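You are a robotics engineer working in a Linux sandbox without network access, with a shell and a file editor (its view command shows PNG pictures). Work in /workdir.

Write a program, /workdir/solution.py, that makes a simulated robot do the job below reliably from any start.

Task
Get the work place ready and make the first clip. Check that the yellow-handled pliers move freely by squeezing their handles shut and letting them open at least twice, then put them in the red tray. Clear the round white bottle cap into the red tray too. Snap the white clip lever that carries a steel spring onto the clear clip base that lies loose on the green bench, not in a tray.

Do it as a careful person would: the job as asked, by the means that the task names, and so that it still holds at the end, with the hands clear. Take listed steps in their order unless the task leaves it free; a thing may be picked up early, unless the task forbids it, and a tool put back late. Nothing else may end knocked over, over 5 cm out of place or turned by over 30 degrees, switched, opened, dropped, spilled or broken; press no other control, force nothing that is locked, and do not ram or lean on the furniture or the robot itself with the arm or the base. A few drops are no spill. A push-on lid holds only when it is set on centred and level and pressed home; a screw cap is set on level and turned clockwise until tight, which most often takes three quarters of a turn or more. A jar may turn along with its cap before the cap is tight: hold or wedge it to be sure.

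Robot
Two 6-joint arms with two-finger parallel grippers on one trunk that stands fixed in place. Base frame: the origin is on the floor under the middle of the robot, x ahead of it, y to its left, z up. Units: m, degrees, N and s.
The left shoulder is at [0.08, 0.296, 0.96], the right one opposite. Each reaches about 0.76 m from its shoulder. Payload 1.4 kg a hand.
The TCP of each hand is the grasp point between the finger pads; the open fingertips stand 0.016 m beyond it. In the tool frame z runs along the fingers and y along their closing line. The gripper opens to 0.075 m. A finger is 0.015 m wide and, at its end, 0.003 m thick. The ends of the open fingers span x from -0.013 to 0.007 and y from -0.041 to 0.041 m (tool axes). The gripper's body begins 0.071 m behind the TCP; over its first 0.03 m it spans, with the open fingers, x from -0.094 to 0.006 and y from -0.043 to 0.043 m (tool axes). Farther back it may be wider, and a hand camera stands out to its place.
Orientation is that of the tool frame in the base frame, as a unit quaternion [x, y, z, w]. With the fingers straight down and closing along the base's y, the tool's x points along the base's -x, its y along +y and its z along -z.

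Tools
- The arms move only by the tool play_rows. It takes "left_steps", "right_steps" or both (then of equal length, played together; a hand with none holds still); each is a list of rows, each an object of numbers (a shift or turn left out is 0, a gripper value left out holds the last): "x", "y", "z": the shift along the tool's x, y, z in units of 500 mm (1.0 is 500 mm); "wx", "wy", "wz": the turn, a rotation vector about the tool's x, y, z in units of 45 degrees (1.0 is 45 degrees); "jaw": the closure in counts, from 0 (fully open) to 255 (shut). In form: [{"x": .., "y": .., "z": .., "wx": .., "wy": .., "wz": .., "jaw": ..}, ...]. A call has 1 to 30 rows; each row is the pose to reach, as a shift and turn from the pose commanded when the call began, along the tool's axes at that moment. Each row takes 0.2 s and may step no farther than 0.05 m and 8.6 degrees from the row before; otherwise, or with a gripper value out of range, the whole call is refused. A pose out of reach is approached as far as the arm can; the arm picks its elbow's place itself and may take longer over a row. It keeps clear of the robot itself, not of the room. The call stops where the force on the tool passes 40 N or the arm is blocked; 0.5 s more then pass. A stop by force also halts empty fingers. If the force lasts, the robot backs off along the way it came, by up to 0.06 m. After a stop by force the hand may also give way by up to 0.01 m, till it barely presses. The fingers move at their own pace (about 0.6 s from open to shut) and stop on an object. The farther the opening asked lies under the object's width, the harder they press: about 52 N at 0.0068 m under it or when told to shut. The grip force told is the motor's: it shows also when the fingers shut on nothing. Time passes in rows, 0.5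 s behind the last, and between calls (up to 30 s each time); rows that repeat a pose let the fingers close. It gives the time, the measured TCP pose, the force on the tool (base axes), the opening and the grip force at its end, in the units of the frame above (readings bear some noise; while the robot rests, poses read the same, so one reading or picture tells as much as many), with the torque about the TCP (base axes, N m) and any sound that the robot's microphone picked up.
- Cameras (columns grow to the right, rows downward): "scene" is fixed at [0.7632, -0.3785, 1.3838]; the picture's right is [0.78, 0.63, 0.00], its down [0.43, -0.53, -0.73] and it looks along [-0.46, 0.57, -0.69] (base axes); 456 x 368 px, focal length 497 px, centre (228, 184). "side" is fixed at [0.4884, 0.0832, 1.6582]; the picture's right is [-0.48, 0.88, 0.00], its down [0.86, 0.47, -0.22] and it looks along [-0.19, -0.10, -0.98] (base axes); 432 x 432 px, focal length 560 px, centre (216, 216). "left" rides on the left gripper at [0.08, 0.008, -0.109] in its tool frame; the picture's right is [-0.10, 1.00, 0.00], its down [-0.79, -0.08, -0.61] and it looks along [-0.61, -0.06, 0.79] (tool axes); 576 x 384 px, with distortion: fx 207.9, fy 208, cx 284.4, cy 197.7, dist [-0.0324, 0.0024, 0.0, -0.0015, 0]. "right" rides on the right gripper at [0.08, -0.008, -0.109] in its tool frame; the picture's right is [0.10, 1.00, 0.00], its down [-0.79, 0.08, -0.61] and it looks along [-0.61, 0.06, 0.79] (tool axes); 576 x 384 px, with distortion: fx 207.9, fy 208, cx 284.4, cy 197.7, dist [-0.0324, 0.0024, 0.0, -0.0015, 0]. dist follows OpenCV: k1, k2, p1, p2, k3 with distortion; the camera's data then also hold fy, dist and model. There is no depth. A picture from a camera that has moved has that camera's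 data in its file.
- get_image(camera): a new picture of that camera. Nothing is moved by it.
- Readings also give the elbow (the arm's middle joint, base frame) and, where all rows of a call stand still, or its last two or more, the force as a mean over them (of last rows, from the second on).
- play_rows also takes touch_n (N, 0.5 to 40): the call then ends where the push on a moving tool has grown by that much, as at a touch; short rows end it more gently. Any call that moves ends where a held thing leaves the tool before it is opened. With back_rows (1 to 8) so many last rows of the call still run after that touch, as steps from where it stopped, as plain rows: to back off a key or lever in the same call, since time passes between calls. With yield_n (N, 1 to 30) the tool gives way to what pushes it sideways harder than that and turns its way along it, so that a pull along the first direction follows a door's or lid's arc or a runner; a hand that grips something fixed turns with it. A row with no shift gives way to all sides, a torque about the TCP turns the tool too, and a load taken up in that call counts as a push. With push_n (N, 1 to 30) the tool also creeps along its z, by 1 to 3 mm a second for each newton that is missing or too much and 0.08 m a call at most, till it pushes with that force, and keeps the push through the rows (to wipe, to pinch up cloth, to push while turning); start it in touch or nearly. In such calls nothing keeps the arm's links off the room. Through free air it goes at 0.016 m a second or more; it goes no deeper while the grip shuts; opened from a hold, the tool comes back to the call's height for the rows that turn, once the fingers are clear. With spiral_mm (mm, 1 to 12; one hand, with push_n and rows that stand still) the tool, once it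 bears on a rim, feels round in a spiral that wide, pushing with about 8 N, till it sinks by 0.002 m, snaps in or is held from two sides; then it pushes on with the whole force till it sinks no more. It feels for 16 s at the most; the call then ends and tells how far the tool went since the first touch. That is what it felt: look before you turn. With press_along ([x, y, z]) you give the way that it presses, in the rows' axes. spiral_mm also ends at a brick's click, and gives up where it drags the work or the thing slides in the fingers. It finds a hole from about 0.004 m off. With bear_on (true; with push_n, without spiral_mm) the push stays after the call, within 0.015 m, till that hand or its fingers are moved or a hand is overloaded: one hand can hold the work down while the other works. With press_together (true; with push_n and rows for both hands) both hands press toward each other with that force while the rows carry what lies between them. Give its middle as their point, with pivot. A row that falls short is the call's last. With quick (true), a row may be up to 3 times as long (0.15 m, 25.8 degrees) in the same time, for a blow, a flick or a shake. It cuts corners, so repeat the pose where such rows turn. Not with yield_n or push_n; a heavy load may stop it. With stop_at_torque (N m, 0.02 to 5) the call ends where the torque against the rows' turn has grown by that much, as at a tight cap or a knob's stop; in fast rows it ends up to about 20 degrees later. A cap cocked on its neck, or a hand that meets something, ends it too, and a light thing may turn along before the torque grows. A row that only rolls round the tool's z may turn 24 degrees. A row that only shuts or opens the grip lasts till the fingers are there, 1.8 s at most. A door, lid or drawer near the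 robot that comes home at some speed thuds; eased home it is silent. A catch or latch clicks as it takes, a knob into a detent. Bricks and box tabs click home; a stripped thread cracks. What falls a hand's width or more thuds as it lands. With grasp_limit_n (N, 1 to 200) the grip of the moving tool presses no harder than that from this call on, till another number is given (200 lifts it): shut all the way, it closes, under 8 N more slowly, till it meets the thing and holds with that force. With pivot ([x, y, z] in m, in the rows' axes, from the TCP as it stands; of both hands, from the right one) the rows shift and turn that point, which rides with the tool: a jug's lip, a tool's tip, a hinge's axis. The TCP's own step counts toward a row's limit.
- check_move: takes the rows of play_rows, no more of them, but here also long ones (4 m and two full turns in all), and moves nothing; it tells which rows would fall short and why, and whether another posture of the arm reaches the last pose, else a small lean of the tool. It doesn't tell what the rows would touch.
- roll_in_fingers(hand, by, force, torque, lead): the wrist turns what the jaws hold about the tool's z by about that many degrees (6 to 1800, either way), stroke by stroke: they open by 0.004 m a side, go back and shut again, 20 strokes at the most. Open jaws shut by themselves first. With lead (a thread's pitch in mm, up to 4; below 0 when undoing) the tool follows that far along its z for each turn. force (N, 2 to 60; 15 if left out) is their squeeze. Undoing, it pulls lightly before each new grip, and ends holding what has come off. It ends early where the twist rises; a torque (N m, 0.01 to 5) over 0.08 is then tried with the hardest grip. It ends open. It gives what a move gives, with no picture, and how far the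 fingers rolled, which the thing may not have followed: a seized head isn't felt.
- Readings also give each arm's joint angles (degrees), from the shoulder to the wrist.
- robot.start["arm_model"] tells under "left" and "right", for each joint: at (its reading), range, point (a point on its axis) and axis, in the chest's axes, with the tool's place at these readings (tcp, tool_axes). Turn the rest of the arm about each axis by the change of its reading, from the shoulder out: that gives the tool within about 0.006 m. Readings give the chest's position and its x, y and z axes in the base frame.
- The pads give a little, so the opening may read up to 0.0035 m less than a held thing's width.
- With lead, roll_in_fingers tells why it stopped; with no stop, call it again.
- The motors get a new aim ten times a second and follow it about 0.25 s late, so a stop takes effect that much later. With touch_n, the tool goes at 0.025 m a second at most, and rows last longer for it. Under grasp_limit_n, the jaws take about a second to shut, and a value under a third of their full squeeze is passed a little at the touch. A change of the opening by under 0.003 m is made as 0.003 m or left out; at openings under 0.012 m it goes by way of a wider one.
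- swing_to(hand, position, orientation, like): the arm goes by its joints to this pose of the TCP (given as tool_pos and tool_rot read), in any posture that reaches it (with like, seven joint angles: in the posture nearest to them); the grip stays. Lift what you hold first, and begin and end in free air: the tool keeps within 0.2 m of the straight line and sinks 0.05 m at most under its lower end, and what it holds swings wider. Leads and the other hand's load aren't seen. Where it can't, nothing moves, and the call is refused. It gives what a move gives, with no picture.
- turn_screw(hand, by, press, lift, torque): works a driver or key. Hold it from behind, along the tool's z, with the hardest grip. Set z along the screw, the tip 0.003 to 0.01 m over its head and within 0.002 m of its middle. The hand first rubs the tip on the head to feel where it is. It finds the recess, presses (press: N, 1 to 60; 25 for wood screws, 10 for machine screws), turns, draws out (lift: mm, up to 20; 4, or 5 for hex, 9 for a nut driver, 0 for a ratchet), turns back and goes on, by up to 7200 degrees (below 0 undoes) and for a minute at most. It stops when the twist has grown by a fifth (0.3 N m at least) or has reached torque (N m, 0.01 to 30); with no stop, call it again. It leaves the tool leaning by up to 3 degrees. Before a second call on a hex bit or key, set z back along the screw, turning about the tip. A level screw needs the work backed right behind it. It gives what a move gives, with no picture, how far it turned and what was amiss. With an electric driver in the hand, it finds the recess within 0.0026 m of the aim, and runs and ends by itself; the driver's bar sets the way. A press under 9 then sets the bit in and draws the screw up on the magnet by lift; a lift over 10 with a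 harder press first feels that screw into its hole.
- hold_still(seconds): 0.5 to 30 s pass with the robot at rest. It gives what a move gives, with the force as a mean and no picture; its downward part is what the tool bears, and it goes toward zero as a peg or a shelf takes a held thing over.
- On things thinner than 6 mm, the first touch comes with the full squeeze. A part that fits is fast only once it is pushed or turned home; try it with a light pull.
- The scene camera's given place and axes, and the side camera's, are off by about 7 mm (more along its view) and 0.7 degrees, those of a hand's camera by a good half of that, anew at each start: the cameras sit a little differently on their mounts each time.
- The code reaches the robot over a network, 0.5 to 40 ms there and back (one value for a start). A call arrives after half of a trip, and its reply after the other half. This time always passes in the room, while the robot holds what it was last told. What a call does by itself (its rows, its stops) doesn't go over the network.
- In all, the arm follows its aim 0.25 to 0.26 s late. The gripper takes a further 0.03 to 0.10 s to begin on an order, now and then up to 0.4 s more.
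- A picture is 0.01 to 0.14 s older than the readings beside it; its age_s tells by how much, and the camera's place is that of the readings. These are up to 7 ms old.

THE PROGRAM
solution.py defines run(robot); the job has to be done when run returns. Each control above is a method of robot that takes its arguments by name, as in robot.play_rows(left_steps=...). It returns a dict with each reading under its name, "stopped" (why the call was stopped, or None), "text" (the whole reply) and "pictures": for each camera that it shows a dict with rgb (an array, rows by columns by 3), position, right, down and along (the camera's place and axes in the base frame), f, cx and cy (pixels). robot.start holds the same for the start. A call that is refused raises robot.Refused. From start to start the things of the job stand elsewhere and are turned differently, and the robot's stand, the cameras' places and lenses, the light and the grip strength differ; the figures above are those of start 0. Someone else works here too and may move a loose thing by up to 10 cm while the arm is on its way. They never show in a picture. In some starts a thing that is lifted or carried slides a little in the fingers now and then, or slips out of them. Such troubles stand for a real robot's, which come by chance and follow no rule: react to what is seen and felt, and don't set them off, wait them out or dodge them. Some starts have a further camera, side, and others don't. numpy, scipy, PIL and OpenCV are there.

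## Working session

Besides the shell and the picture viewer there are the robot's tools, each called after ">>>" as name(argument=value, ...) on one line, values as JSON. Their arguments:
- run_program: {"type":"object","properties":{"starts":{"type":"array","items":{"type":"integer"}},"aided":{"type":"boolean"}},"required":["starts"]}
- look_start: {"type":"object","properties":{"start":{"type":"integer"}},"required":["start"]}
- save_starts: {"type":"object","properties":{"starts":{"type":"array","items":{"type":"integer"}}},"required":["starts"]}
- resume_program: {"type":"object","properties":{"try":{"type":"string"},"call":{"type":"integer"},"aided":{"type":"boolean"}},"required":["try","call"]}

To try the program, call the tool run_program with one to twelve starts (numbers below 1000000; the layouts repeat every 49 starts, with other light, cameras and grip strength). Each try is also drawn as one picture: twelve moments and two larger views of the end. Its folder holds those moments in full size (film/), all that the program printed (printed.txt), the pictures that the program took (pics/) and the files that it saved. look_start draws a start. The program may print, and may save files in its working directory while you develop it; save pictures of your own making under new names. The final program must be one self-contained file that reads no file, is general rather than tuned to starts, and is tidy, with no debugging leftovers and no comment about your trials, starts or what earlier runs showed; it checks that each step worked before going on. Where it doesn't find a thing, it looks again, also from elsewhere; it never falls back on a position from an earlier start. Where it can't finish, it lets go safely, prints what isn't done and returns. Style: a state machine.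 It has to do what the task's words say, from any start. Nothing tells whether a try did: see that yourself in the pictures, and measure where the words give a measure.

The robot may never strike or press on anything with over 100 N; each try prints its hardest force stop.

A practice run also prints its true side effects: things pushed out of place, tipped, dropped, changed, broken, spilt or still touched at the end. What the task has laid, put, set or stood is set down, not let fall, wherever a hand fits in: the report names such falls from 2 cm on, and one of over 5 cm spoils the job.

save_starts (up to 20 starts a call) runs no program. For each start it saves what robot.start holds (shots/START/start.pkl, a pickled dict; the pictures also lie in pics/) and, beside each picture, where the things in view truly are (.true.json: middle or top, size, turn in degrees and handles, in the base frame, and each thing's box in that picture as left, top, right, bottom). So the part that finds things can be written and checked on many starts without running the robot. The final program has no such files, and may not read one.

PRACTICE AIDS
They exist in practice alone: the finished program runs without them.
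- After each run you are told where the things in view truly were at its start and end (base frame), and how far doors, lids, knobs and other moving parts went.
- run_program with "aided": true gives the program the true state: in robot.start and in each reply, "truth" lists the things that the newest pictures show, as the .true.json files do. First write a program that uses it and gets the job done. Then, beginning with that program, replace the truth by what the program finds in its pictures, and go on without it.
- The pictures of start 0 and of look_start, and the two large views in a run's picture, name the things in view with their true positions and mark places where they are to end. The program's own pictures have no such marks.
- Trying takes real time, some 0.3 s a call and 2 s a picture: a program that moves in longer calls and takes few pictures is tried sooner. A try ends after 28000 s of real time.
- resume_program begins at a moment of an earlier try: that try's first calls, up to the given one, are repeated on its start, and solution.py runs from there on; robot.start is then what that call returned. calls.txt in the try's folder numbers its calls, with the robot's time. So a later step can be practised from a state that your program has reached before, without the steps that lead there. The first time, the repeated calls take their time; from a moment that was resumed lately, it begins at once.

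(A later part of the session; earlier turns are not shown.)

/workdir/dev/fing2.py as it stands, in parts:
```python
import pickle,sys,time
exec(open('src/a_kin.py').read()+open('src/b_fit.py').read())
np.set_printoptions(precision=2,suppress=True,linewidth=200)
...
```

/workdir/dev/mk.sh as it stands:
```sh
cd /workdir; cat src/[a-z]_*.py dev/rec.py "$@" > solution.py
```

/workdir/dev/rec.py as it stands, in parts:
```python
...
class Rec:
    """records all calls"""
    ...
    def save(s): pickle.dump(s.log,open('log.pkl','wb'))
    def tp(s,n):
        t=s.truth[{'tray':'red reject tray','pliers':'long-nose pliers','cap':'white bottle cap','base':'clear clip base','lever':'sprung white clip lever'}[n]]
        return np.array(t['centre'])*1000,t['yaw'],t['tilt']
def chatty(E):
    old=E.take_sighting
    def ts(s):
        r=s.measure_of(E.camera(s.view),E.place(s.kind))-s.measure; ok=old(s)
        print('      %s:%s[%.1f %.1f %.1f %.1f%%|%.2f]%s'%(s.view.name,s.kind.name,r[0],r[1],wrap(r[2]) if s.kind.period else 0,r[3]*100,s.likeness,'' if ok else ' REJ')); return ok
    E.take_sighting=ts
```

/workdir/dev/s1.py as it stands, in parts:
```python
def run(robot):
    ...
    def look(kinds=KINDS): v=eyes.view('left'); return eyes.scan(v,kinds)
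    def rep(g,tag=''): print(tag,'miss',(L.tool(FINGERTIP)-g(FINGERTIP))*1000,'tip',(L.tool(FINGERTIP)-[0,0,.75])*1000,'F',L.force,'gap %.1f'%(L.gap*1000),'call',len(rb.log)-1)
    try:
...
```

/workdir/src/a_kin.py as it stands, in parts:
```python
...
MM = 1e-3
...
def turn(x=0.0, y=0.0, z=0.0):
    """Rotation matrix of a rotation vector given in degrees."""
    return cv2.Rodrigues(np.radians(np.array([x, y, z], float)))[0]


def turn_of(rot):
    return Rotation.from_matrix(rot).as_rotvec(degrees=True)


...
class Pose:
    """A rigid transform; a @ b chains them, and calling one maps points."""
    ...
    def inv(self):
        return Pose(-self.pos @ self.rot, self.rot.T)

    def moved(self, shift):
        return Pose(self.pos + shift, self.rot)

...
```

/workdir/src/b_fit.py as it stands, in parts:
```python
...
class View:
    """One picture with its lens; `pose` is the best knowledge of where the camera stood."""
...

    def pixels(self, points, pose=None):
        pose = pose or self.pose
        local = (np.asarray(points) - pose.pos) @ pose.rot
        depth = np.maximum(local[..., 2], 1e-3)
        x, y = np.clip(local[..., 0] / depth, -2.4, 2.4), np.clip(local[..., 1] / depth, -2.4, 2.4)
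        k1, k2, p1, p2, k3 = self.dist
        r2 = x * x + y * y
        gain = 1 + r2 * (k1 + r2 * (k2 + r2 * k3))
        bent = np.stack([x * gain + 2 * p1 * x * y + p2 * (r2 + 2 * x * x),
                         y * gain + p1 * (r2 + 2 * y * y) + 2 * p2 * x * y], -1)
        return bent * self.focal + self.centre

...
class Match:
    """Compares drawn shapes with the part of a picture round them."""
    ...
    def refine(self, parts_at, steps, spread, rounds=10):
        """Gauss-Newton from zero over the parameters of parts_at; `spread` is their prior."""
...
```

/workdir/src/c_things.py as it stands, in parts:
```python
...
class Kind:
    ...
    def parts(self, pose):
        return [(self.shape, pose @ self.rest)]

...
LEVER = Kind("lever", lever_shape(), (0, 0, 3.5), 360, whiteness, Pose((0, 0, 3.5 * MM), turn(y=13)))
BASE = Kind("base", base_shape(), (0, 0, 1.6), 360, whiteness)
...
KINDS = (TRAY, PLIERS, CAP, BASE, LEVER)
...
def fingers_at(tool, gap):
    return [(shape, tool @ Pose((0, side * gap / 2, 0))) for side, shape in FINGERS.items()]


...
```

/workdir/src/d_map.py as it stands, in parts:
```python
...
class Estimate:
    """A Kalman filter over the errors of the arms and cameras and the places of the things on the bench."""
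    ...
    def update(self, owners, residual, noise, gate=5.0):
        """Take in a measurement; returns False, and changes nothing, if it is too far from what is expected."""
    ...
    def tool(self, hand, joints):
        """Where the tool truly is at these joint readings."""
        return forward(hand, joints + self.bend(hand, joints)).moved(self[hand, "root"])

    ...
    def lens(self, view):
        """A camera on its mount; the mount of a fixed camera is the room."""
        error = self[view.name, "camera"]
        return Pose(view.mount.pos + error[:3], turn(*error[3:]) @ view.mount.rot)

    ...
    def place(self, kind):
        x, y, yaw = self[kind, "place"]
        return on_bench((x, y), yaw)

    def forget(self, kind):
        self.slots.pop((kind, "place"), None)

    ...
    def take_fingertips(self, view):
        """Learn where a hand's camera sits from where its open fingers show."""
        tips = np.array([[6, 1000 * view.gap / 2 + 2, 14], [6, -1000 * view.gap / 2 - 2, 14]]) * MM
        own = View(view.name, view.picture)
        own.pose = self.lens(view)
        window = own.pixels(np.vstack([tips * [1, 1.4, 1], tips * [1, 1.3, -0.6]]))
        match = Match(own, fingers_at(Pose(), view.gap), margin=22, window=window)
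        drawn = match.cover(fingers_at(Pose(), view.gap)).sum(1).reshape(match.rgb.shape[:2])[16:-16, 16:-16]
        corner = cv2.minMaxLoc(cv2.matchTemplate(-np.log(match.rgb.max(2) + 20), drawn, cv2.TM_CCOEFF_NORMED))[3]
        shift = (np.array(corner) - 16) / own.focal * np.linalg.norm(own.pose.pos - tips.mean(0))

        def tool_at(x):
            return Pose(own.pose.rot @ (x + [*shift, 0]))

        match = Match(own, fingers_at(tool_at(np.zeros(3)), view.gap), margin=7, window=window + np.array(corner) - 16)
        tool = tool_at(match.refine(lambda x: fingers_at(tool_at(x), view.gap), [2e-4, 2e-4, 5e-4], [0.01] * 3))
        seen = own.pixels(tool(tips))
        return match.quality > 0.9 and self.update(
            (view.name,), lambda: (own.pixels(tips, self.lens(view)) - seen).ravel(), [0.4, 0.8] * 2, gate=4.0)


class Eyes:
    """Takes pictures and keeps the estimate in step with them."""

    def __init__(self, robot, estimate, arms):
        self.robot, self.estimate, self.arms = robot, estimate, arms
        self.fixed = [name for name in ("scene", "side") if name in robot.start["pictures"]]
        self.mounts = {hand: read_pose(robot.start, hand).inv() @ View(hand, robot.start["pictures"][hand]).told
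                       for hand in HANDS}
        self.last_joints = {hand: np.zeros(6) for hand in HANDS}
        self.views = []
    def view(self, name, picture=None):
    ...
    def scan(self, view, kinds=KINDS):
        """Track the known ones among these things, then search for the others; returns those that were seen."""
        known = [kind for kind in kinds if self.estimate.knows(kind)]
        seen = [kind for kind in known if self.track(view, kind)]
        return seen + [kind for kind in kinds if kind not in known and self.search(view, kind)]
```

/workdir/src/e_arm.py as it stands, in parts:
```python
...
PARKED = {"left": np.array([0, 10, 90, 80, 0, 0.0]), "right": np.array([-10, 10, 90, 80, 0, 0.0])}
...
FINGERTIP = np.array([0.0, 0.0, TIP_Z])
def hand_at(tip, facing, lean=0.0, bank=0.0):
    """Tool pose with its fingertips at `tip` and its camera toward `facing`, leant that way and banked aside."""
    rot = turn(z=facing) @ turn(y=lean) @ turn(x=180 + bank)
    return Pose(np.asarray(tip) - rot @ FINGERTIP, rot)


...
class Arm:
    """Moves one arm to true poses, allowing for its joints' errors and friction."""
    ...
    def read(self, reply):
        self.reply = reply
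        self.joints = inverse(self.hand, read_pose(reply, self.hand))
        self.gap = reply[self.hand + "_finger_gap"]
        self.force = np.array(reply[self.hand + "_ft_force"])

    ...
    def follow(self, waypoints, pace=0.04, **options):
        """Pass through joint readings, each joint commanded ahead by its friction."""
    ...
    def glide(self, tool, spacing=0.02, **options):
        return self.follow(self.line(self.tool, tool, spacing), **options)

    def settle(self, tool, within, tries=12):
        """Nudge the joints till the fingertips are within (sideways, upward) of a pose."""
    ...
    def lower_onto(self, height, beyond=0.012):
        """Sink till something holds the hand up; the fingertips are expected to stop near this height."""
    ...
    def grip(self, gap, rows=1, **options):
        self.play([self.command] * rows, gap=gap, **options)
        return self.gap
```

View /workdir/dev/a.png

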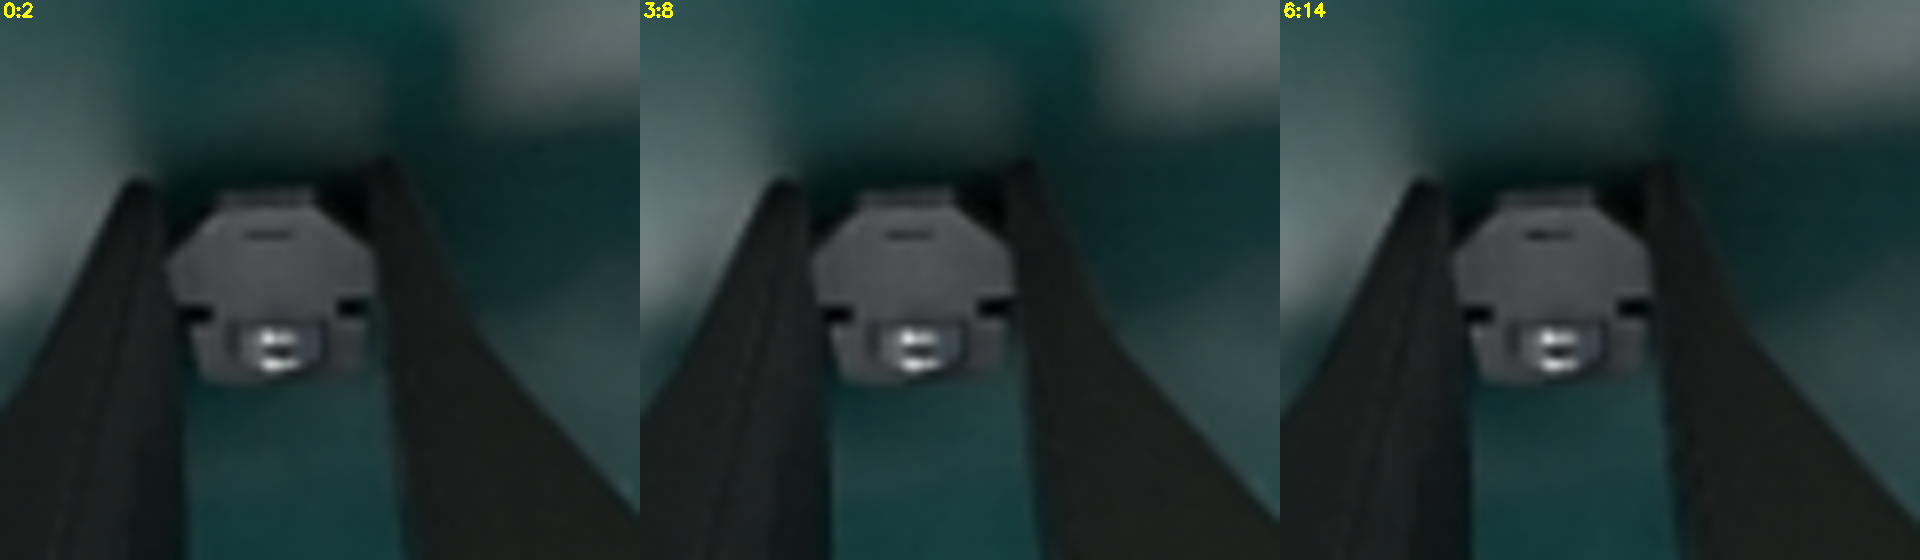

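```bash
cd /workdir; python3 - <<'E'
s=open('src/b_fit.py').read()
s=s.replace('''    def pixels(self, points, pose=None):''','''    def from_pose(self, pose):
        """The same picture, whole, for work in another frame."""
        other = View(self.name, self.picture)
        other.pose = pose
        return other

    def pixels(self, points, pose=None):''')
open('src/b_fit.py','w').write(s)
s=open('src/d_map.py').read()
s=s.replace('''        own = View(view.name, view.picture)
        own.pose = self.lens(view)
''','''        own = view.from_pose(self.lens(view))
''')
open('src/d_map.py','w').write(s)
E
cat > dev/s4.py <<'E'
SEAT=Pose((-.0028,0,.004))
def held_fit(view,E,guess,behind=None,spread=(3,.5,2,3,15,3)):
    own=view.from_pose(E.lens(view)); F=fingers_at(Pose(),view.gap)
    under=[] if behind is None else BASE.parts(behind)
    m=Match(own,F+[(LEVER.shape,guess)],margin=8,window=own.pixels(np.vstack([guess(LEVER.shape.points)]+[p(s.points) for s,p in under])))
    def poses(x):
        m.blur=.3+.25*np.exp(x[6])
        lv=Pose(guess.pos+x[:3]*MM,turn(*x[3:6])@guess.rot)
        return lv,(None if behind is None else behind@Pose([x[7]*MM,x[8]*MM,0],turn(z=x[9])))
    def at(x):
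        lv,b=poses(x); return ([] if b is None else BASE.parts(b))+F+[(LEVER.shape,lv)]
    n=7 if behind is None else 10
    x=m.refine(at,[.2,.2,.3,2,1.5,1,.3,.2,.2,1][:n],(list(spread)+[1,2,2,2])[:n],rounds=14)
    return poses(x),m.quality,x
def pp(P): return 'pos %s rot %s'%(P.pos*1000,turn_of(P.rot))
def run(robot):
    rb=Rec(robot); E=Estimate(); chatty(E)
    L,R=Arm('left',rb,E),Arm('right',rb,E); eyes=Eyes(rb,E,{'left':L,'right':R})
    def look(kinds=KINDS): v=eyes.view('left'); eyes.scan(v,kinds); return v
    def rep(g,tag=''): print(tag,'miss',(L.tool(FINGERTIP)-g(FINGERTIP))*1000,'tip',(L.tool(FINGERTIP)-[0,0,.75])*1000,'F',L.force,'gap %.1f'%(L.gap*1000),'call',len(rb.log)-1)
    def tr(): 
        (a,ya,ta),(b,yb,tb)=rb.tp('lever'),rb.tp('base'); print('   TRUE rel',(a-b)@turn(z=yb)+[0,0,3],ya-yb,ta,'base',b,yb,tb)
    FL=Pose((0,0,0),turn(x=180))
    try:
        for c in eyes.fixed[::-1]+['left']: eyes.scan(eyes.view(c,picture=rb.start['pictures'][c]))
        R.follow([PARKED['right']])
        for q in ([-32,33,80,57,0,-25],[-20,33,85,60,0,70]):
            L.follow([np.array(q,float)]); look()
        def grasp(h): P=E.place(LEVER); return hand_at(P([.003,0,h]),P.yaw,13)
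        L.glide(grasp(.05),gap=.032); look()
        g=grasp(.010); L.glide(g); rep(g); look([LEVER])
        g=grasp(.007); print(L.settle(g,(.0007,.002))); rep(g)
        print(L.lower_onto(.75)); rep(g,'touch')
        z=L.tool(FINGERTIP)[2]
        print(E.update(('left',),lambda:np.array([E.tool('left',L.joints)(FINGERTIP)[2]-.7515]),[.0005]))
        look([LEVER])
        guess=L.tool.inv()@E.place(LEVER)@LEVER.rest; print('guess',pp(FL@guess))
        L.grip(0,rows=5,grasp_limit_n=4); L.grip(0,rows=2,grasp_limit_n=25); rep(g,'shut'); E.forget(LEVER)
        g=L.tool.moved([0,0,.018]); L.glide(g,spacing=.003); rep(g,'lift'); v=look([BASE]); tr()
        guess=Pose([guess.pos[0],0,guess.pos[2]],turn(x=180))
        for t in (0,10):
            (held,_),q,x=held_fit(v,E,Pose(guess.pos,turn(y=t)@guess.rot)); print('held',pp(FL@held),q,x[6],'world tilt',np.degrees(np.arcsin(-(L.tool@held).rot[2,0])))
        def over(dx,dy,h): return (E.place(BASE)@Pose([dx,dy,h])@SEAT)@held.inv()
        g=over(-.028,0,.012); L.glide(g); rep(g); v=look([BASE]); tr()
        (held,_),q,x=held_fit(v,E,held); print('held',pp(FL@held),q,x[6],'world tilt',np.degrees(np.arcsin(-(L.tool@held).rot[2,0])))
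        for h in (.009,.006,.004,.002,.0,-.002,-.004):
            g=over(0,0,h); L.glide(g,spacing=.004)
            if h>.005: print(L.settle(g,(.0004,.001)))
            rep(g,'h %g'%h); v=eyes.view('left'); B=L.tool.inv()@E.place(BASE)
            (lv,b),q,x=held_fit(v,E,held,B,(1,.3,.3,1,5,1)); print('   rel',pp(b.inv()@lv),'q %.3f'%q,x); tr()
    finally:
        rb.save()
E
sh dev/mk.sh dev/s4.py
```

```text
(no output)
```

>>> run_program(starts=[3], aided=true)

```text
start 3: the program ran to its end; ended at 63 s after 59 calls; force stops 0; side effects: lever is still touched; picture: runs/015_start3/film.png
truly, at the start (base frame, m): pliers handle middle [0.347, 0.143, 0.755], turned to -0.0 degrees (shut 0.0, open 18.0); long-nose pliers middle [0.325, 0.157, 0.755], turned -109.0 degrees; reject tray top [0.491, -0.026, 0.754], turned -140.0 degrees; white bottle cap middle [0.576, -0.099, 0.755], turned -50.0 degrees; clear clip base middle [0.419, 0.057, 0.753], turned 157.0 degrees; sprung white clip lever middle [0.416, 0.161, 0.754], turned -135.0 degrees; red reject tray middle [0.491, -0.026, 0.764], turned -140.0 degrees; press lever middle [0.277, 0.531, 0.911], turned to -0.0 degrees (shut 0.0, open 42.0); small blue basket middle [0.548, 0.371, 0.801], turned 151.0 degrees; clip thumb lever middle [0.601, 0.073, 0.758], turned to -0.0 degrees (shut 0.0, open 8.0); spring press middle [0.281, 0.536, 0.789], turned 135.0 degrees; clip thumb lever middle [0.638, 0.107, 0.758], turned to -0.0 degrees (shut 0.0, open 8.0); finished spring clip middle [0.636, 0.105, 0.757], turned -132.0 degrees
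truly, at the end (base frame, m): pliers handle middle [0.347, 0.143, 0.755], turned to -0.0 degrees (shut 0.0, open 18.0); long-nose pliers middle [0.325, 0.157, 0.755], turned -109.0 degrees; reject tray top [0.491, -0.026, 0.754], turned -140.0 degrees; white bottle cap middle [0.576, -0.099, 0.755], turned -50.0 degrees; clear clip base middle [0.417, 0.058, 0.753], turned 161.0 degrees; sprung white clip lever middle [0.421, 0.055, 0.758], turned 154.0 degrees; steel clip spring middle [0.426, 0.053, 0.756], turned 154.0 degrees; red reject tray middle [0.491, -0.026, 0.764], turned -140.0 degrees; finished spring clip middle [0.599, 0.072, 0.757], turned -159.0 degrees; clip thumb lever middle [0.601, 0.073, 0.758], turned to -0.0 degrees (shut 0.0, open 8.0); finished spring clip middle [0.634, 0.037, 0.757], turned -127.0 degrees; clip thumb lever middle [0.635, 0.039, 0.758], turned to -0.0 degrees (shut 0.0, open 8.0); finished spring clip middle [0.636, 0.105, 0.757], turned -132.0 degrees; clip thumb lever middle [0.638, 0.107, 0.758], turned to -0.0 degrees (shut 0.0, open 8.0); yellow parts tray middle [0.653, 0.059, 0.759], turned 135.0 degrees; clip thumb lever middle [0.666, 0.009, 0.758], turned to -0.0 degrees (shut 0.0, open 8.0)
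truly, parts that move: pliers handle turns from 0 (shut) to 18 (open) degrees: -0 at the start, -0 to -0 on the way, -0 at the end; press lever turns from 0 (shut) to 42 (open) degrees: -0 at the start, -0 to -0 on the way, -0 at the end; clip thumb lever turns from 0 (shut) to 8 (open) degrees: -0 at the start, -0 to -0 on the way, -0 at the end; clip thumb lever turns from 0 (shut) to 8 (open) degrees: -0 at the start, -0 to -0 on the way, -0 at the end; clip thumb lever turns from 0 (shut) to 8 (open) degrees: -0 at the start, -0 to -0 on the way, -0 at the end; clip thumb lever turns from 0 (shut) to 8 (open) degrees: -0 at the start, -0 to -0 on the way, -0 at the end; clip thumb lever turns from 0 (shut) to 8 (open) degrees: -0 at the start, -0 to -0 on the way, -0 at the end; clip thumb lever turns from 0 (shut) to 8 (open) degrees: -0 at the start, -0 to -0 on the way, -0 at the end
2.546619690982295
held pos [ -7.6    0.24 -15.25] rot [ 1.09 -2.65  0.89] 0.8772348398973033 0.014497171778845902 world tilt 10.726234179990296
 miss [ 0.17  0.36 -0.44] tip [435.28  51.    14.46] F [-3.   2.5  0.5] gap 17.2 call 20
      left:base[1.8 1.3 0.1 0.1%|0.94]
   TRUE rel [-30.6   -2.13  16.  ] 0.0 2 base [419.  57. 753.] 157.0 0
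held pos [ -8.38   0.19 -16.19] rot [-0.89  3.24  4.03] 0.8949243535426116 0.6508363168560088 world tilt 5.988499624627531
False
h 0.009 miss [-2.66  1.57 -0.58] tip [405.3   64.2   13.08] F [-1.8  2.2 -1.1] gap 17.2 call 34
   rel pos [-0.11 -0.04 12.12] rot [-0.69 -6.95  0.03] q 0.906 [-0.38  0.    0.17 -0.09  6.38 -0.19  0.06  0.08 -0.2   0.03]
   TRUE rel [ 0.92  0.39 12.  ] -3.0 9 base [419.  57. 753.] 157.0 0
False
h 0.006 miss [0.45 0.17 0.86] tip [408.4   62.8   11.51] F [-5.2  2.9  0.3] gap 17.2 call 48
   rel pos [-5.66  0.49 10.78] rot [-0.45 -7.32  0.41] q 0.901 [-0.49  0.1   0.03 -0.09  7.26 -0.04  0.15  2.03 -0.89 -0.5 ]
   TRUE rel [-3.81  1.86 11.  ] -7.0 8 base [418.  58. 753.] 161.0 0
h 0.004 miss [ 0.99 -1.11 -0.68] tip [408.94  61.52   7.98] F [ 1.1 -0.8  2.1] gap 17.2 call 50
   rel pos [-6.43  0.48  7.55] rot [-0.61 -6.3  -0.87] q 0.898 [-0.33  0.19 -0.18 -0.03  6.78  0.49  0.04  1.97  0.09  0.16]
   TRUE rel [-4.76  1.53  8.  ] -7.0 8 base [418.  58. 753.] 161.0 2
h 0.002 miss [0.97 0.6  1.65] tip [408.93  63.23   8.31] F [-8.6  5.3  0.9] gap 17.2 call 52
   rel pos [-6.32  0.35  7.62] rot [-0.07 -6.49 -1.5 ] q 0.904 [-0.41  0.23  0.01  0.23  6.52  1.17  0.21  2.44 -1.42  0.22]
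   TRUE rel [-4.76  1.53  7.  ] -7.0 8 base [418.  58. 754.] 161.0 2
h 0 miss [ 1.07 -1.07  2.85] tip [409.03  61.56   7.5 ] F [-1.1  1.   2.8] gap 17.2 call 54
   rel pos [-6.75  0.54  6.8 ] rot [-0.62 -6.34 -0.67] q 0.896 [-0.45  0.09  0.06 -0.08  6.59  0.12 -0.03  2.12  0.07  0.2 ]
   TRUE rel [-4.76  1.53  8.  ] -7.0 8 base [418.  58. 753.] 161.0 2
h -0.002 miss [ 1.89 -0.25  4.62] tip [409.85  62.38   7.27] F [ 5.5 -3.3  5. ] gap 17.2 call 56
   rel pos [-7.14  0.63  5.94] rot [-0.67 -6.41 -0.74] q 0.898 [-0.99  0.1   0.66 -0.25  6.69  0.24  0.13  1.55 -1.07  0.36]
   TRUE rel [-4.76  1.53  8.  ] -7.0 8 base [417.  58. 753.] 161.0 2
h -0.004 miss [ 0.55 -1.48  6.34] tip [408.5   61.15   7.  ] F [-1.5  1.1  5. ] gap 17.2 call 58
   rel pos [-6.66  0.52  6.35] rot [-0.77 -5.38 -0.96] q 0.898 [-0.43  0.11 -0.   -0.35  5.66  0.74  0.33  2.36  0.59 -0.01]
   TRUE rel [-4.76  1.53  8.  ] -7.0 8 base [417.  58. 753.] 161.0 2
```

```bash
cd /workdir && ls -la . src dev runs && wc -l src/*.py dev/*.py && cat src/a_kin.py src/b_fit.py
```

```text
.:
total 76
drwxr-xr-x  8 agent agent  4096 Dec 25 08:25 .
drwxr-xr-x 22 root  root   4096 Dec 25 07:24 ..
drwxr-xr-x  2 agent agent  4096 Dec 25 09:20 dev
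drwxr-xr-x  2 agent agent  4096 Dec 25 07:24 pics
drwxr-xr-x 14 agent agent  4096 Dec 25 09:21 runs
drwxr-xr-x 51 agent agent  4096 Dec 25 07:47 shots
-rw-r--r--  1 agent agent 41924 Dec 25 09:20 solution.py
drwxr-xr-x  2 agent agent  4096 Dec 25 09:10 src
drwxr-xr-x  3 agent agent  4096 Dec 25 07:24 start0

dev:
total 9100
drwxr-xr-x 2 agent agent    4096 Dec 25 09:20 .
drwxr-xr-x 8 agent agent    4096 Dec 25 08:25 ..
-rw-r--r-- 1 agent agent  548115 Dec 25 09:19 a.png
-rw-r--r-- 1 agent agent 1343585 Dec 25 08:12 b.png
-rw-r--r-- 1 agent agent    1579 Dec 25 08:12 close.py
-rw-r--r-- 1 agent agent     951 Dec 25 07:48 crops.py
-rw-r--r-- 1 agent agent  567739 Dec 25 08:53 det0.pkl
-rw-r--r-- 1 agent agent  542496 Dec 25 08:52 det1.pkl
-rw-r--r-- 1 agent agent     893 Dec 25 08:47 det1.py
-rw-r--r-- 1 agent agent    1368 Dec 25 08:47 det2.py
-rw-r--r-- 1 agent agent     590 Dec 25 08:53 det3.py
-rw-r--r-- 1 agent agent     729 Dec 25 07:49 e1.py
-rw-r--r-- 1 agent agent     821 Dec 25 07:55 e2.py
-rw-r--r-- 1 agent agent     826 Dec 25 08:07 e3.py
-rw-r--r-- 1 agent agent     759 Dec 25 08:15 e4.py
-rw-r--r-- 1 agent agent    1382 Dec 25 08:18 e5.py
-rw-r--r-- 1 agent agent    1319 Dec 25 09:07 ekf1.py
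-rw-r--r-- 1 agent agent    1580 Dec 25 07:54 err0.py
-rw-r--r-- 1 agent agent    3598 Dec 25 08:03 err1.py
-rw-r--r-- 1 agent agent     644 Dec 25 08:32 fing.py
-rw-r--r-- 1 agent agent    3237 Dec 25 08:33 fing2.py
-rw-r--r-- 1 agent agent    1880 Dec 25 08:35 fing3.py
-rw-r--r-- 1 agent agent    2316 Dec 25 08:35 fing4.py
-rw-r--r-- 1 agent agent    1003 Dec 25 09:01 fric.py
-rw-r--r-- 1 agent agent    1089 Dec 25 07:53 kin_fit.py
-rw-r--r-- 1 agent agent 1207522 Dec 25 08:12 l.png
-rw-r--r-- 1 agent agent    3598 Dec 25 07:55 lib0.py
-rw-r--r-- 1 agent agent     980 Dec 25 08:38 load.py
-rw-r--r-- 1 agent agent 3329510 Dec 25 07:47 m1.png
-rw-r--r-- 1 agent agent 1608319 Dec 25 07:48 m2.png
-rw-r--r-- 1 agent agent      62 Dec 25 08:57 mk.sh
-rw-r--r-- 1 agent agent     511 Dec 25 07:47 mont.py
-rw-r--r-- 1 agent agent     945 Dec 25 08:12 pl.py
-rw-r--r-- 1 agent agent    1369 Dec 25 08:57 rec.py
-rw-r--r-- 1 agent agent    1405 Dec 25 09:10 s1.py
-rw-r--r-- 1 agent agent     814 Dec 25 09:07 s2.py
-rw-r--r-- 1 agent agent     329 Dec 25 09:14 s3.py
-rw-r--r-- 1 agent agent    3372 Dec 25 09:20 s4.py
-rw-r--r-- 1 agent agent    1456 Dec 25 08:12 seat.py
-rw-r--r-- 1 agent agent    1533 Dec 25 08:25 shape2.py
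-rw-r--r-- 1 agent agent    2512 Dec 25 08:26 shape3.py
-rw-r--r-- 1 agent agent    3508 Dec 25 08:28 shape4.py
-rw-r--r-- 1 agent agent    2735 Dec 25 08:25 shape_opt.py
-rw-r--r-- 1 agent agent     863 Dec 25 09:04 show.py
-rw-r--r-- 1 agent agent    1409 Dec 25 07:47 summ.py
-rw-r--r-- 1 agent agent    2087 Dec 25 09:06 t.py

runs:
total 56
drwxr-xr-x 14 agent agent 4096 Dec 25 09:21 .
drwxr-xr-x  8 agent agent 4096 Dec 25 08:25 ..
drwxr-xr-x  4 agent agent 4096 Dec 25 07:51 004_start0
drwxr-xr-x  4 agent agent 4096 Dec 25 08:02 005_start3
drwxr-xr-x  4 agent agent 4096 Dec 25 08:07 006_start3
drwxr-xr-x  4 agent agent 4096 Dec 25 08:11 007_start3
drwxr-xr-x  4 agent agent 4096 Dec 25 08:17 008_start7
drwxr-xr-x  4 agent agent 4096 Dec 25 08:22 009_start9
drwxr-xr-x  4 agent agent 4096 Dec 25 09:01 010_start3
drwxr-xr-x  4 agent agent 4096 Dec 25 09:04 011_start3
drwxr-xr-x  4 agent agent 4096 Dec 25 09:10 012_start3
drwxr-xr-x  4 agent agent 4096 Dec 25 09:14 013_start3
drwxr-xr-x  4 agent agent 4096 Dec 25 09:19 014_start3
drwxr-xr-x  4 agent agent 4096 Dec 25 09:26 015_start3

src:
total 56
drwxr-xr-x 2 agent agent 4096 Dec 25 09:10 .
drwxr-xr-x 8 agent agent 4096 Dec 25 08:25 ..
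-rw-r--r-- 1 agent agent 3567 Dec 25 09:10 a_kin.py
-rw-r--r-- 1 agent agent 9339 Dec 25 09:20 b_fit.py
-rw-r--r-- 1 agent agent 9408 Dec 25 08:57 c_things.py
-rw-r--r-- 1 agent agent 9694 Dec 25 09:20 d_map.py
-rw-r--r-- 1 agent agent 5175 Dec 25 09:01 e_arm.py
  100 src/a_kin.py
  190 src/b_fit.py
  190 src/c_things.py
  202 src/d_map.py
  105 src/e_arm.py
   29 dev/close.py
   18 dev/crops.py
   14 dev/det1.py
   21 dev/det2.py
    9 dev/det3.py
   16 dev/e1.py
   20 dev/e2.py
   17 dev/e3.py
   17 dev/e4.py
   28 dev/e5.py
   21 dev/ekf1.py
   24 dev/err0.py
   70 dev/err1.py
   14 dev/fing.py
   58 dev/fing2.py
   35 dev/fing3.py
   44 dev/fing4.py
   18 dev/fric.py
   23 dev/kin_fit.py
   75 dev/lib0.py
   14 dev/load.py
   11 dev/mont.py
   17 dev/pl.py
   26 dev/rec.py
   22 dev/s1.py
   14 dev/s2.py
    8 dev/s3.py
   52 dev/s4.py
   29 dev/seat.py
   30 dev/shape2.py
   38 dev/shape3.py
   61 dev/shape4.py
   45 dev/shape_opt.py
   14 dev/show.py
   19 dev/summ.py
   27 dev/t.py
 1785 total
import cv2
import numpy as np
from scipy.optimize import least_squares
from scipy.spatial.transform import Rotation

MM = 1e-3
UP = np.array([0.0, 0.0, 1.0])
BENCH_Z = 0.75
HANDS = ("left", "right")

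# ---------------------------------------------------------------- kinematics

ARM_ROOT = {"left": np.array([0.06, 0.3, 0.9598]), "right": np.array([0.06, -0.3, 0.9598])}
SHOULDER_OUT, UPPER_ARM, WRIST_LINK = 0.02, 0.264, 0.074
FOREARM = np.array([0.245, 0.0, 0.06])
WRIST_TO_TCP = np.array([0.044, 0.0, 0.1663])
FINGERS_DOWN = np.diag([-1.0, 1.0, -1.0])
FULL_GAP = 0.075
TIP_Z = 0.016


def turn(x=0.0, y=0.0, z=0.0):
    """Rotation matrix of a rotation vector given in degrees."""
    return cv2.Rodrigues(np.radians(np.array([x, y, z], float)))[0]


def turn_of(rot):
    return Rotation.from_matrix(rot).as_rotvec(degrees=True)


def wrap(degrees):
    return (degrees + 180.0) % 360.0 - 180.0


def heading(vector):
    return np.degrees(np.arctan2(vector[1], vector[0]))


class Pose:
    """A rigid transform; a @ b chains them, and calling one maps points."""

    def __init__(self, pos=(0.0, 0.0, 0.0), rot=None):
        self.pos = np.array(pos, float)
        self.rot = np.eye(3) if rot is None else rot

    def __matmul__(self, other):
        return Pose(self(other.pos), self.rot @ other.rot)

    def __call__(self, points):
        return np.asarray(points) @ self.rot.T + self.pos

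    def inv(self):
        return Pose(-self.pos @ self.rot, self.rot.T)

    def moved(self, shift):
        return Pose(self.pos + shift, self.rot)

    @property
    def yaw(self):
        return heading(self.rot[:, 0])


def on_bench(xy, yaw=0.0, height=0.0):
    return Pose((xy[0], xy[1], BENCH_Z + height), turn(z=yaw))


def read_pose(reply, hand):
    return Pose(reply[hand + "_tool_pos"], Rotation.from_quat(reply[hand + "_tool_rot"]).as_matrix())


def forward(hand, joints):
    """Tool pose for heading, shoulder, elbow, wrist pitch, wrist side and roll (degrees)."""
    swing, shoulder, elbow, pitch, side, roll = joints
    plane, lean = turn(z=swing), turn(y=shoulder + elbow + pitch - 180)
    wrist = (SHOULDER_OUT * np.eye(3)[0] + UPPER_ARM * turn(y=shoulder)[:, 2]
             + turn(y=shoulder + elbow - 90) @ FOREARM - WRIST_LINK * lean[:, 2])
    rot = plane @ lean @ turn(x=side) @ turn(z=roll) @ FINGERS_DOWN
    return Pose(ARM_ROOT[hand] + plane @ wrist + rot @ WRIST_TO_TCP, rot)


def inverse(hand, tool):
    """Joints for a tool pose; beyond the arm's reach they are those of the straight arm."""
    wrist = tool.pos - tool.rot @ WRIST_TO_TCP - ARM_ROOT[hand]
    swing = heading(wrist)
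    m = turn(z=-swing) @ tool.rot @ FINGERS_DOWN
    lean, side, roll = np.arctan2(m[0, 2], m[2, 2]), np.arcsin(-m[1, 2]), np.arctan2(m[1, 0], m[1, 1])
    out = np.hypot(*wrist[:2]) - SHOULDER_OUT + WRIST_LINK * np.sin(lean)
    up = wrist[2] + WRIST_LINK * np.cos(lean)
    fore = np.linalg.norm(FOREARM)
    bend = np.arccos(np.clip((out ** 2 + up ** 2 - UPPER_ARM ** 2 - fore ** 2) / (2 * UPPER_ARM * fore), -1, 1))
    shoulder = np.arctan2(out, up) - np.arctan2(fore * np.sin(bend), UPPER_ARM + fore * np.cos(bend))
    elbow = bend + np.arctan2(FOREARM[2], FOREARM[0])
    return np.r_[swing, np.degrees([shoulder, elbow, lean + np.pi - shoulder - elbow, side, roll])]


def joint_room(joints):
    """Degrees left before the nearest joint stop or the straight elbow."""
    _, shoulder, elbow, pitch, side, roll = joints
    return min(118 - shoulder, (elbow - 38) / 2, 170 - elbow, 88 - abs(pitch), 88 - abs(side), 118 - abs(roll))


# ---------------------------------------------------------------- pictures and shape fitting

class View:
    """One picture with its lens; `pose` is the best knowledge of where the camera stood."""

    def __init__(self, name, picture):
        self.name, self.picture = name, picture
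        self.rgb = np.asarray(picture["rgb"], np.float32)
        axes = np.array([picture["right"], picture["down"], picture["along"]], float).T
        self.told = Pose(picture["position"], Rotation.from_matrix(axes).as_matrix())
        self.pose = self.told
        self.focal = np.array([picture["f"], picture.get("fy", picture["f"])], float)
        self.centre = np.array([picture["cx"], picture["cy"]], float)
        self.dist = np.array(picture.get("dist", np.zeros(5)), float)
        self.hidden = np.zeros(self.rgb.shape[:2], np.uint8)

    def from_pose(self, pose):
        """The same picture, whole, for work in another frame."""
        other = View(self.name, self.picture)
        other.pose = pose
        return other

    def pixels(self, points, pose=None):
        pose = pose or self.pose
        local = (np.asarray(points) - pose.pos) @ pose.rot
        depth = np.maximum(local[..., 2], 1e-3)
        x, y = np.clip(local[..., 0] / depth, -2.4, 2.4), np.clip(local[..., 1] / depth, -2.4, 2.4)
        k1, k2, p1, p2, k3 = self.dist
        r2 = x * x + y * y
        gain = 1 + r2 * (k1 + r2 * (k2 + r2 * k3))
        bent = np.stack([x * gain + 2 * p1 * x * y + p2 * (r2 + 2 * x * x),
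                         y * gain + p1 * (r2 + 2 * y * y) + 2 * p2 * x * y], -1)
        return bent * self.focal + self.centre

    def sample(self, picture, points, outside=0):
        uv = self.pixels(points).astype(np.float32)
        return cv2.remap(picture, uv.reshape(len(uv), -1, 2), None, cv2.INTER_LINEAR, borderValue=outside)

    def shows(self, points):
        """Share of the points that lie in the picture and aren't hidden by the hand."""
        return 1 - self.sample(self.hidden, points, outside=1).mean()

    def hide(self, points):
        cv2.fillConvexPoly(self.hidden, cv2.convexHull(np.round(self.pixels(points)).astype(np.int32)), 1)

    def onto_height(self, point, z):
        """Slide a point along its line of sight to the height z."""
        ray = np.asarray(point) - self.pose.pos
        return self.pose.pos + ray * (z - self.pose.pos[2]) / ray[..., 2:]


def mirrored(half):
    """Outline that is symmetric about x, from its y > 0 half."""
    half = np.array(half, float)
    return np.vstack([half, half[::-1] * [1, -1]])


def arc(x, y, radius, start=0.0, end=360.0, count=20):
    a = np.radians(np.linspace(start, end, count))
    return np.c_[x + radius * np.cos(a), y + radius * np.sin(a)]


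def box(x0, x1, y0, y1):
    return np.array([[x0, y0], [x1, y0], [x1, y1], [x0, y1]], float)


def rounded_box(length, width, radius):
    x, y = length / 2 - radius, width / 2 - radius
    return mirrored(np.vstack([arc(x, y, radius, 0, 90, 4), arc(-x, y, radius, 90, 180, 4)]))


def face(material, outline, z):
    """A flat patch (mm). Material 0 is a hole through which the background shows."""
    return [(material, np.c_[outline, np.full(len(outline), z)] * MM)]


def walls(material, low, z_low, high, z_high):
    low, high = face(0, low, z_low)[0][1], face(0, high, z_high)[0][1]
    return [(material, np.array([low[i - 1], low[i], high[i], high[i - 1]])) for i in range(len(low))]


def prism(side, top, outline, z_low, z_high):
    return walls(side, outline, z_low, outline, z_high) + face(top, outline, z_high)


class Shape:
    """Patches painted in their order; each material's colour is learnt from the picture."""

    def __init__(self, patches):
        self.materials = [material for material, _ in patches]
        self.points = np.vstack([corners for _, corners in patches])
        self.cuts = np.cumsum([len(corners) for _, corners in patches])[:-1]


class Match:
    """Compares drawn shapes with the part of a picture round them."""

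    def __init__(self, view, parts, margin=6, window=None):
        self.view = view
        uv = window if window is not None else np.vstack([view.pixels(pose(s.points)) for s, pose in parts])
        size = np.array(view.rgb.shape[1::-1])
        self.low = np.clip(np.floor(uv.min(0)) - margin, 0, size - 4).astype(int)
        high = np.clip(np.ceil(uv.max(0)) + margin + 1, self.low + 4, size).astype(int)
        self.rgb = view.rgb[self.low[1]:high[1], self.low[0]:high[0]]
        self.open = 1 - view.hidden[self.low[1]:high[1], self.low[0]:high[0]]
        self.fine = int(np.clip(420 / max(high - self.low), 2, 8))
        self.blur = 0.6
        self.learn_background(parts)

    def cover(self, parts):
        """Share of each pixel that each material covers."""
        rows, cols = self.rgb.shape[:2]
        canvas = np.zeros((rows * self.fine, cols * self.fine), np.uint8)
        first = 0
        for shape, pose in parts:
            uv = (self.view.pixels(pose(shape.points)) - self.low + 0.5) * self.fine - 0.5
            patches = np.split(np.round(uv * 16).astype(np.int32), shape.cuts)
            for material, corners in zip(shape.materials, patches):
                cv2.fillPoly(canvas, [corners], material and first + material, cv2.LINE_8, 4)
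            first += max(shape.materials)
        layers = [cv2.resize(cv2.compare(canvas, m, cv2.CMP_EQ), (cols, rows), interpolation=cv2.INTER_AREA)
                  for m in range(1, first + 1)]
        layers = cv2.GaussianBlur(np.dstack(layers).astype(np.float32) / 255, (7, 7), self.blur)
        return layers.reshape(rows * cols, -1)

    def learn_background(self, parts, reach=2):
        rows, cols = self.rgb.shape[:2]
        inside = (self.cover(parts).sum(1) > 0.4).reshape(rows, cols).astype(np.uint8)
        near = cv2.dilate(inside, cv2.getStructuringElement(cv2.MORPH_ELLIPSE, (2 * reach + 1,) * 2))
        free = ((1 - near) * self.open).astype(np.float32)
        total, weight = 1e-9 * self.rgb, np.full((rows, cols), 1e-9, np.float32)
        for sigma, share in ((1.5, 1.0), (4.0, 0.02), (12.0, 4e-4)):
            total = total + share * cv2.GaussianBlur(self.rgb * free[..., None], (0, 0), sigma)
            weight = weight + share * cv2.GaussianBlur(free, (0, 0), sigma)
        self.used = np.flatnonzero(cv2.dilate(near, np.ones((3, 3), np.uint8)) * self.open)
        self.background = (total / weight[..., None]).reshape(-1, 3)[self.used]
        self.seen = self.rgb.reshape(-1, 3)[self.used]
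        self.slant = np.c_[self.used // cols / rows, self.used % cols / cols] - 0.5
        self.weight = np.ones(len(self.used))

    def misfit(self, parts):
        """Picture minus drawing, per pixel and colour, with the best material colours."""
        cover = self.cover(parts)[self.used].astype(float)
        filled = cover.sum(1, keepdims=True)
        basis = np.hstack([cover, filled * self.slant])
        target = self.seen - (1 - filled) * self.background
        weighted = basis.T * self.weight
        self.colours = np.linalg.solve(weighted @ basis + 1e-2 * np.eye(basis.shape[1]), weighted @ target)
        return target - basis @ self.colours

    def refine(self, parts_at, steps, spread, rounds=10):
        """Gauss-Newton from zero over the parameters of parts_at; `spread` is their prior."""
        steps, spread = np.array(steps, float), np.array(spread, float)
        x = np.zeros(len(steps))
        for count in range(rounds):
            self.learn_background(parts_at(x), reach=3 if count < 2 else 2)
            if len(self.used) < 12:
                self.quality = 0.0
                return x
            rest = self.misfit(parts_at(x))
            size = np.linalg.norm(rest, axis=1)
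            scale = max(2.5 * np.median(size), 10.0) * (3 if count < 2 else 1)
            self.weight = 1 / (1 + (size / scale) ** 2)
            rest = self.misfit(parts_at(x))
            root = np.sqrt(self.weight)[:, None] / scale
            slopes = np.array([((self.misfit(parts_at(x + d)) - self.misfit(parts_at(x - d))) * root).ravel() / 2
                               for d in np.diag(steps)]).T
            prior = steps / spread
            move = np.linalg.solve(slopes.T @ slopes + np.diag(prior ** 2),
                                   -slopes.T @ (rest * root).ravel() - prior * x / spread)
            x = x + steps * move * min(1.0, 4 / (np.abs(move).max() + 1e-9))
            if count >= 2 and np.abs(move).max() < 0.08:
                break
        self.weight = np.ones(len(self.used))
        self.quality = 1 - (self.misfit(parts_at(x)) ** 2).sum() / (((self.seen - self.background) ** 2).sum() + 1)
        return x


    def likeness(self, parts, tint):
        """Correlation of a colour measure with the drawing, whose first material has to stand out in it."""
        self.learn_background(parts, reach=3)
        if len(self.used) < 12:
            return 0.0
        cover, seen = self.cover(parts)[self.used], tint(self.seen)
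        drawn = np.c_[cover[:, 0], cover[:, 1:].sum(1), np.ones(len(seen))]
        levels = np.linalg.lstsq(drawn, seen, rcond=None)[0]
        levels[1] = np.clip(levels[1], 0, levels[0])
        return np.sign(levels[0]) * np.cov(drawn @ levels, seen)[0, 1] / np.sqrt(
            ((drawn @ levels).var() + 1e-3) * (seen.var() + 100))
```

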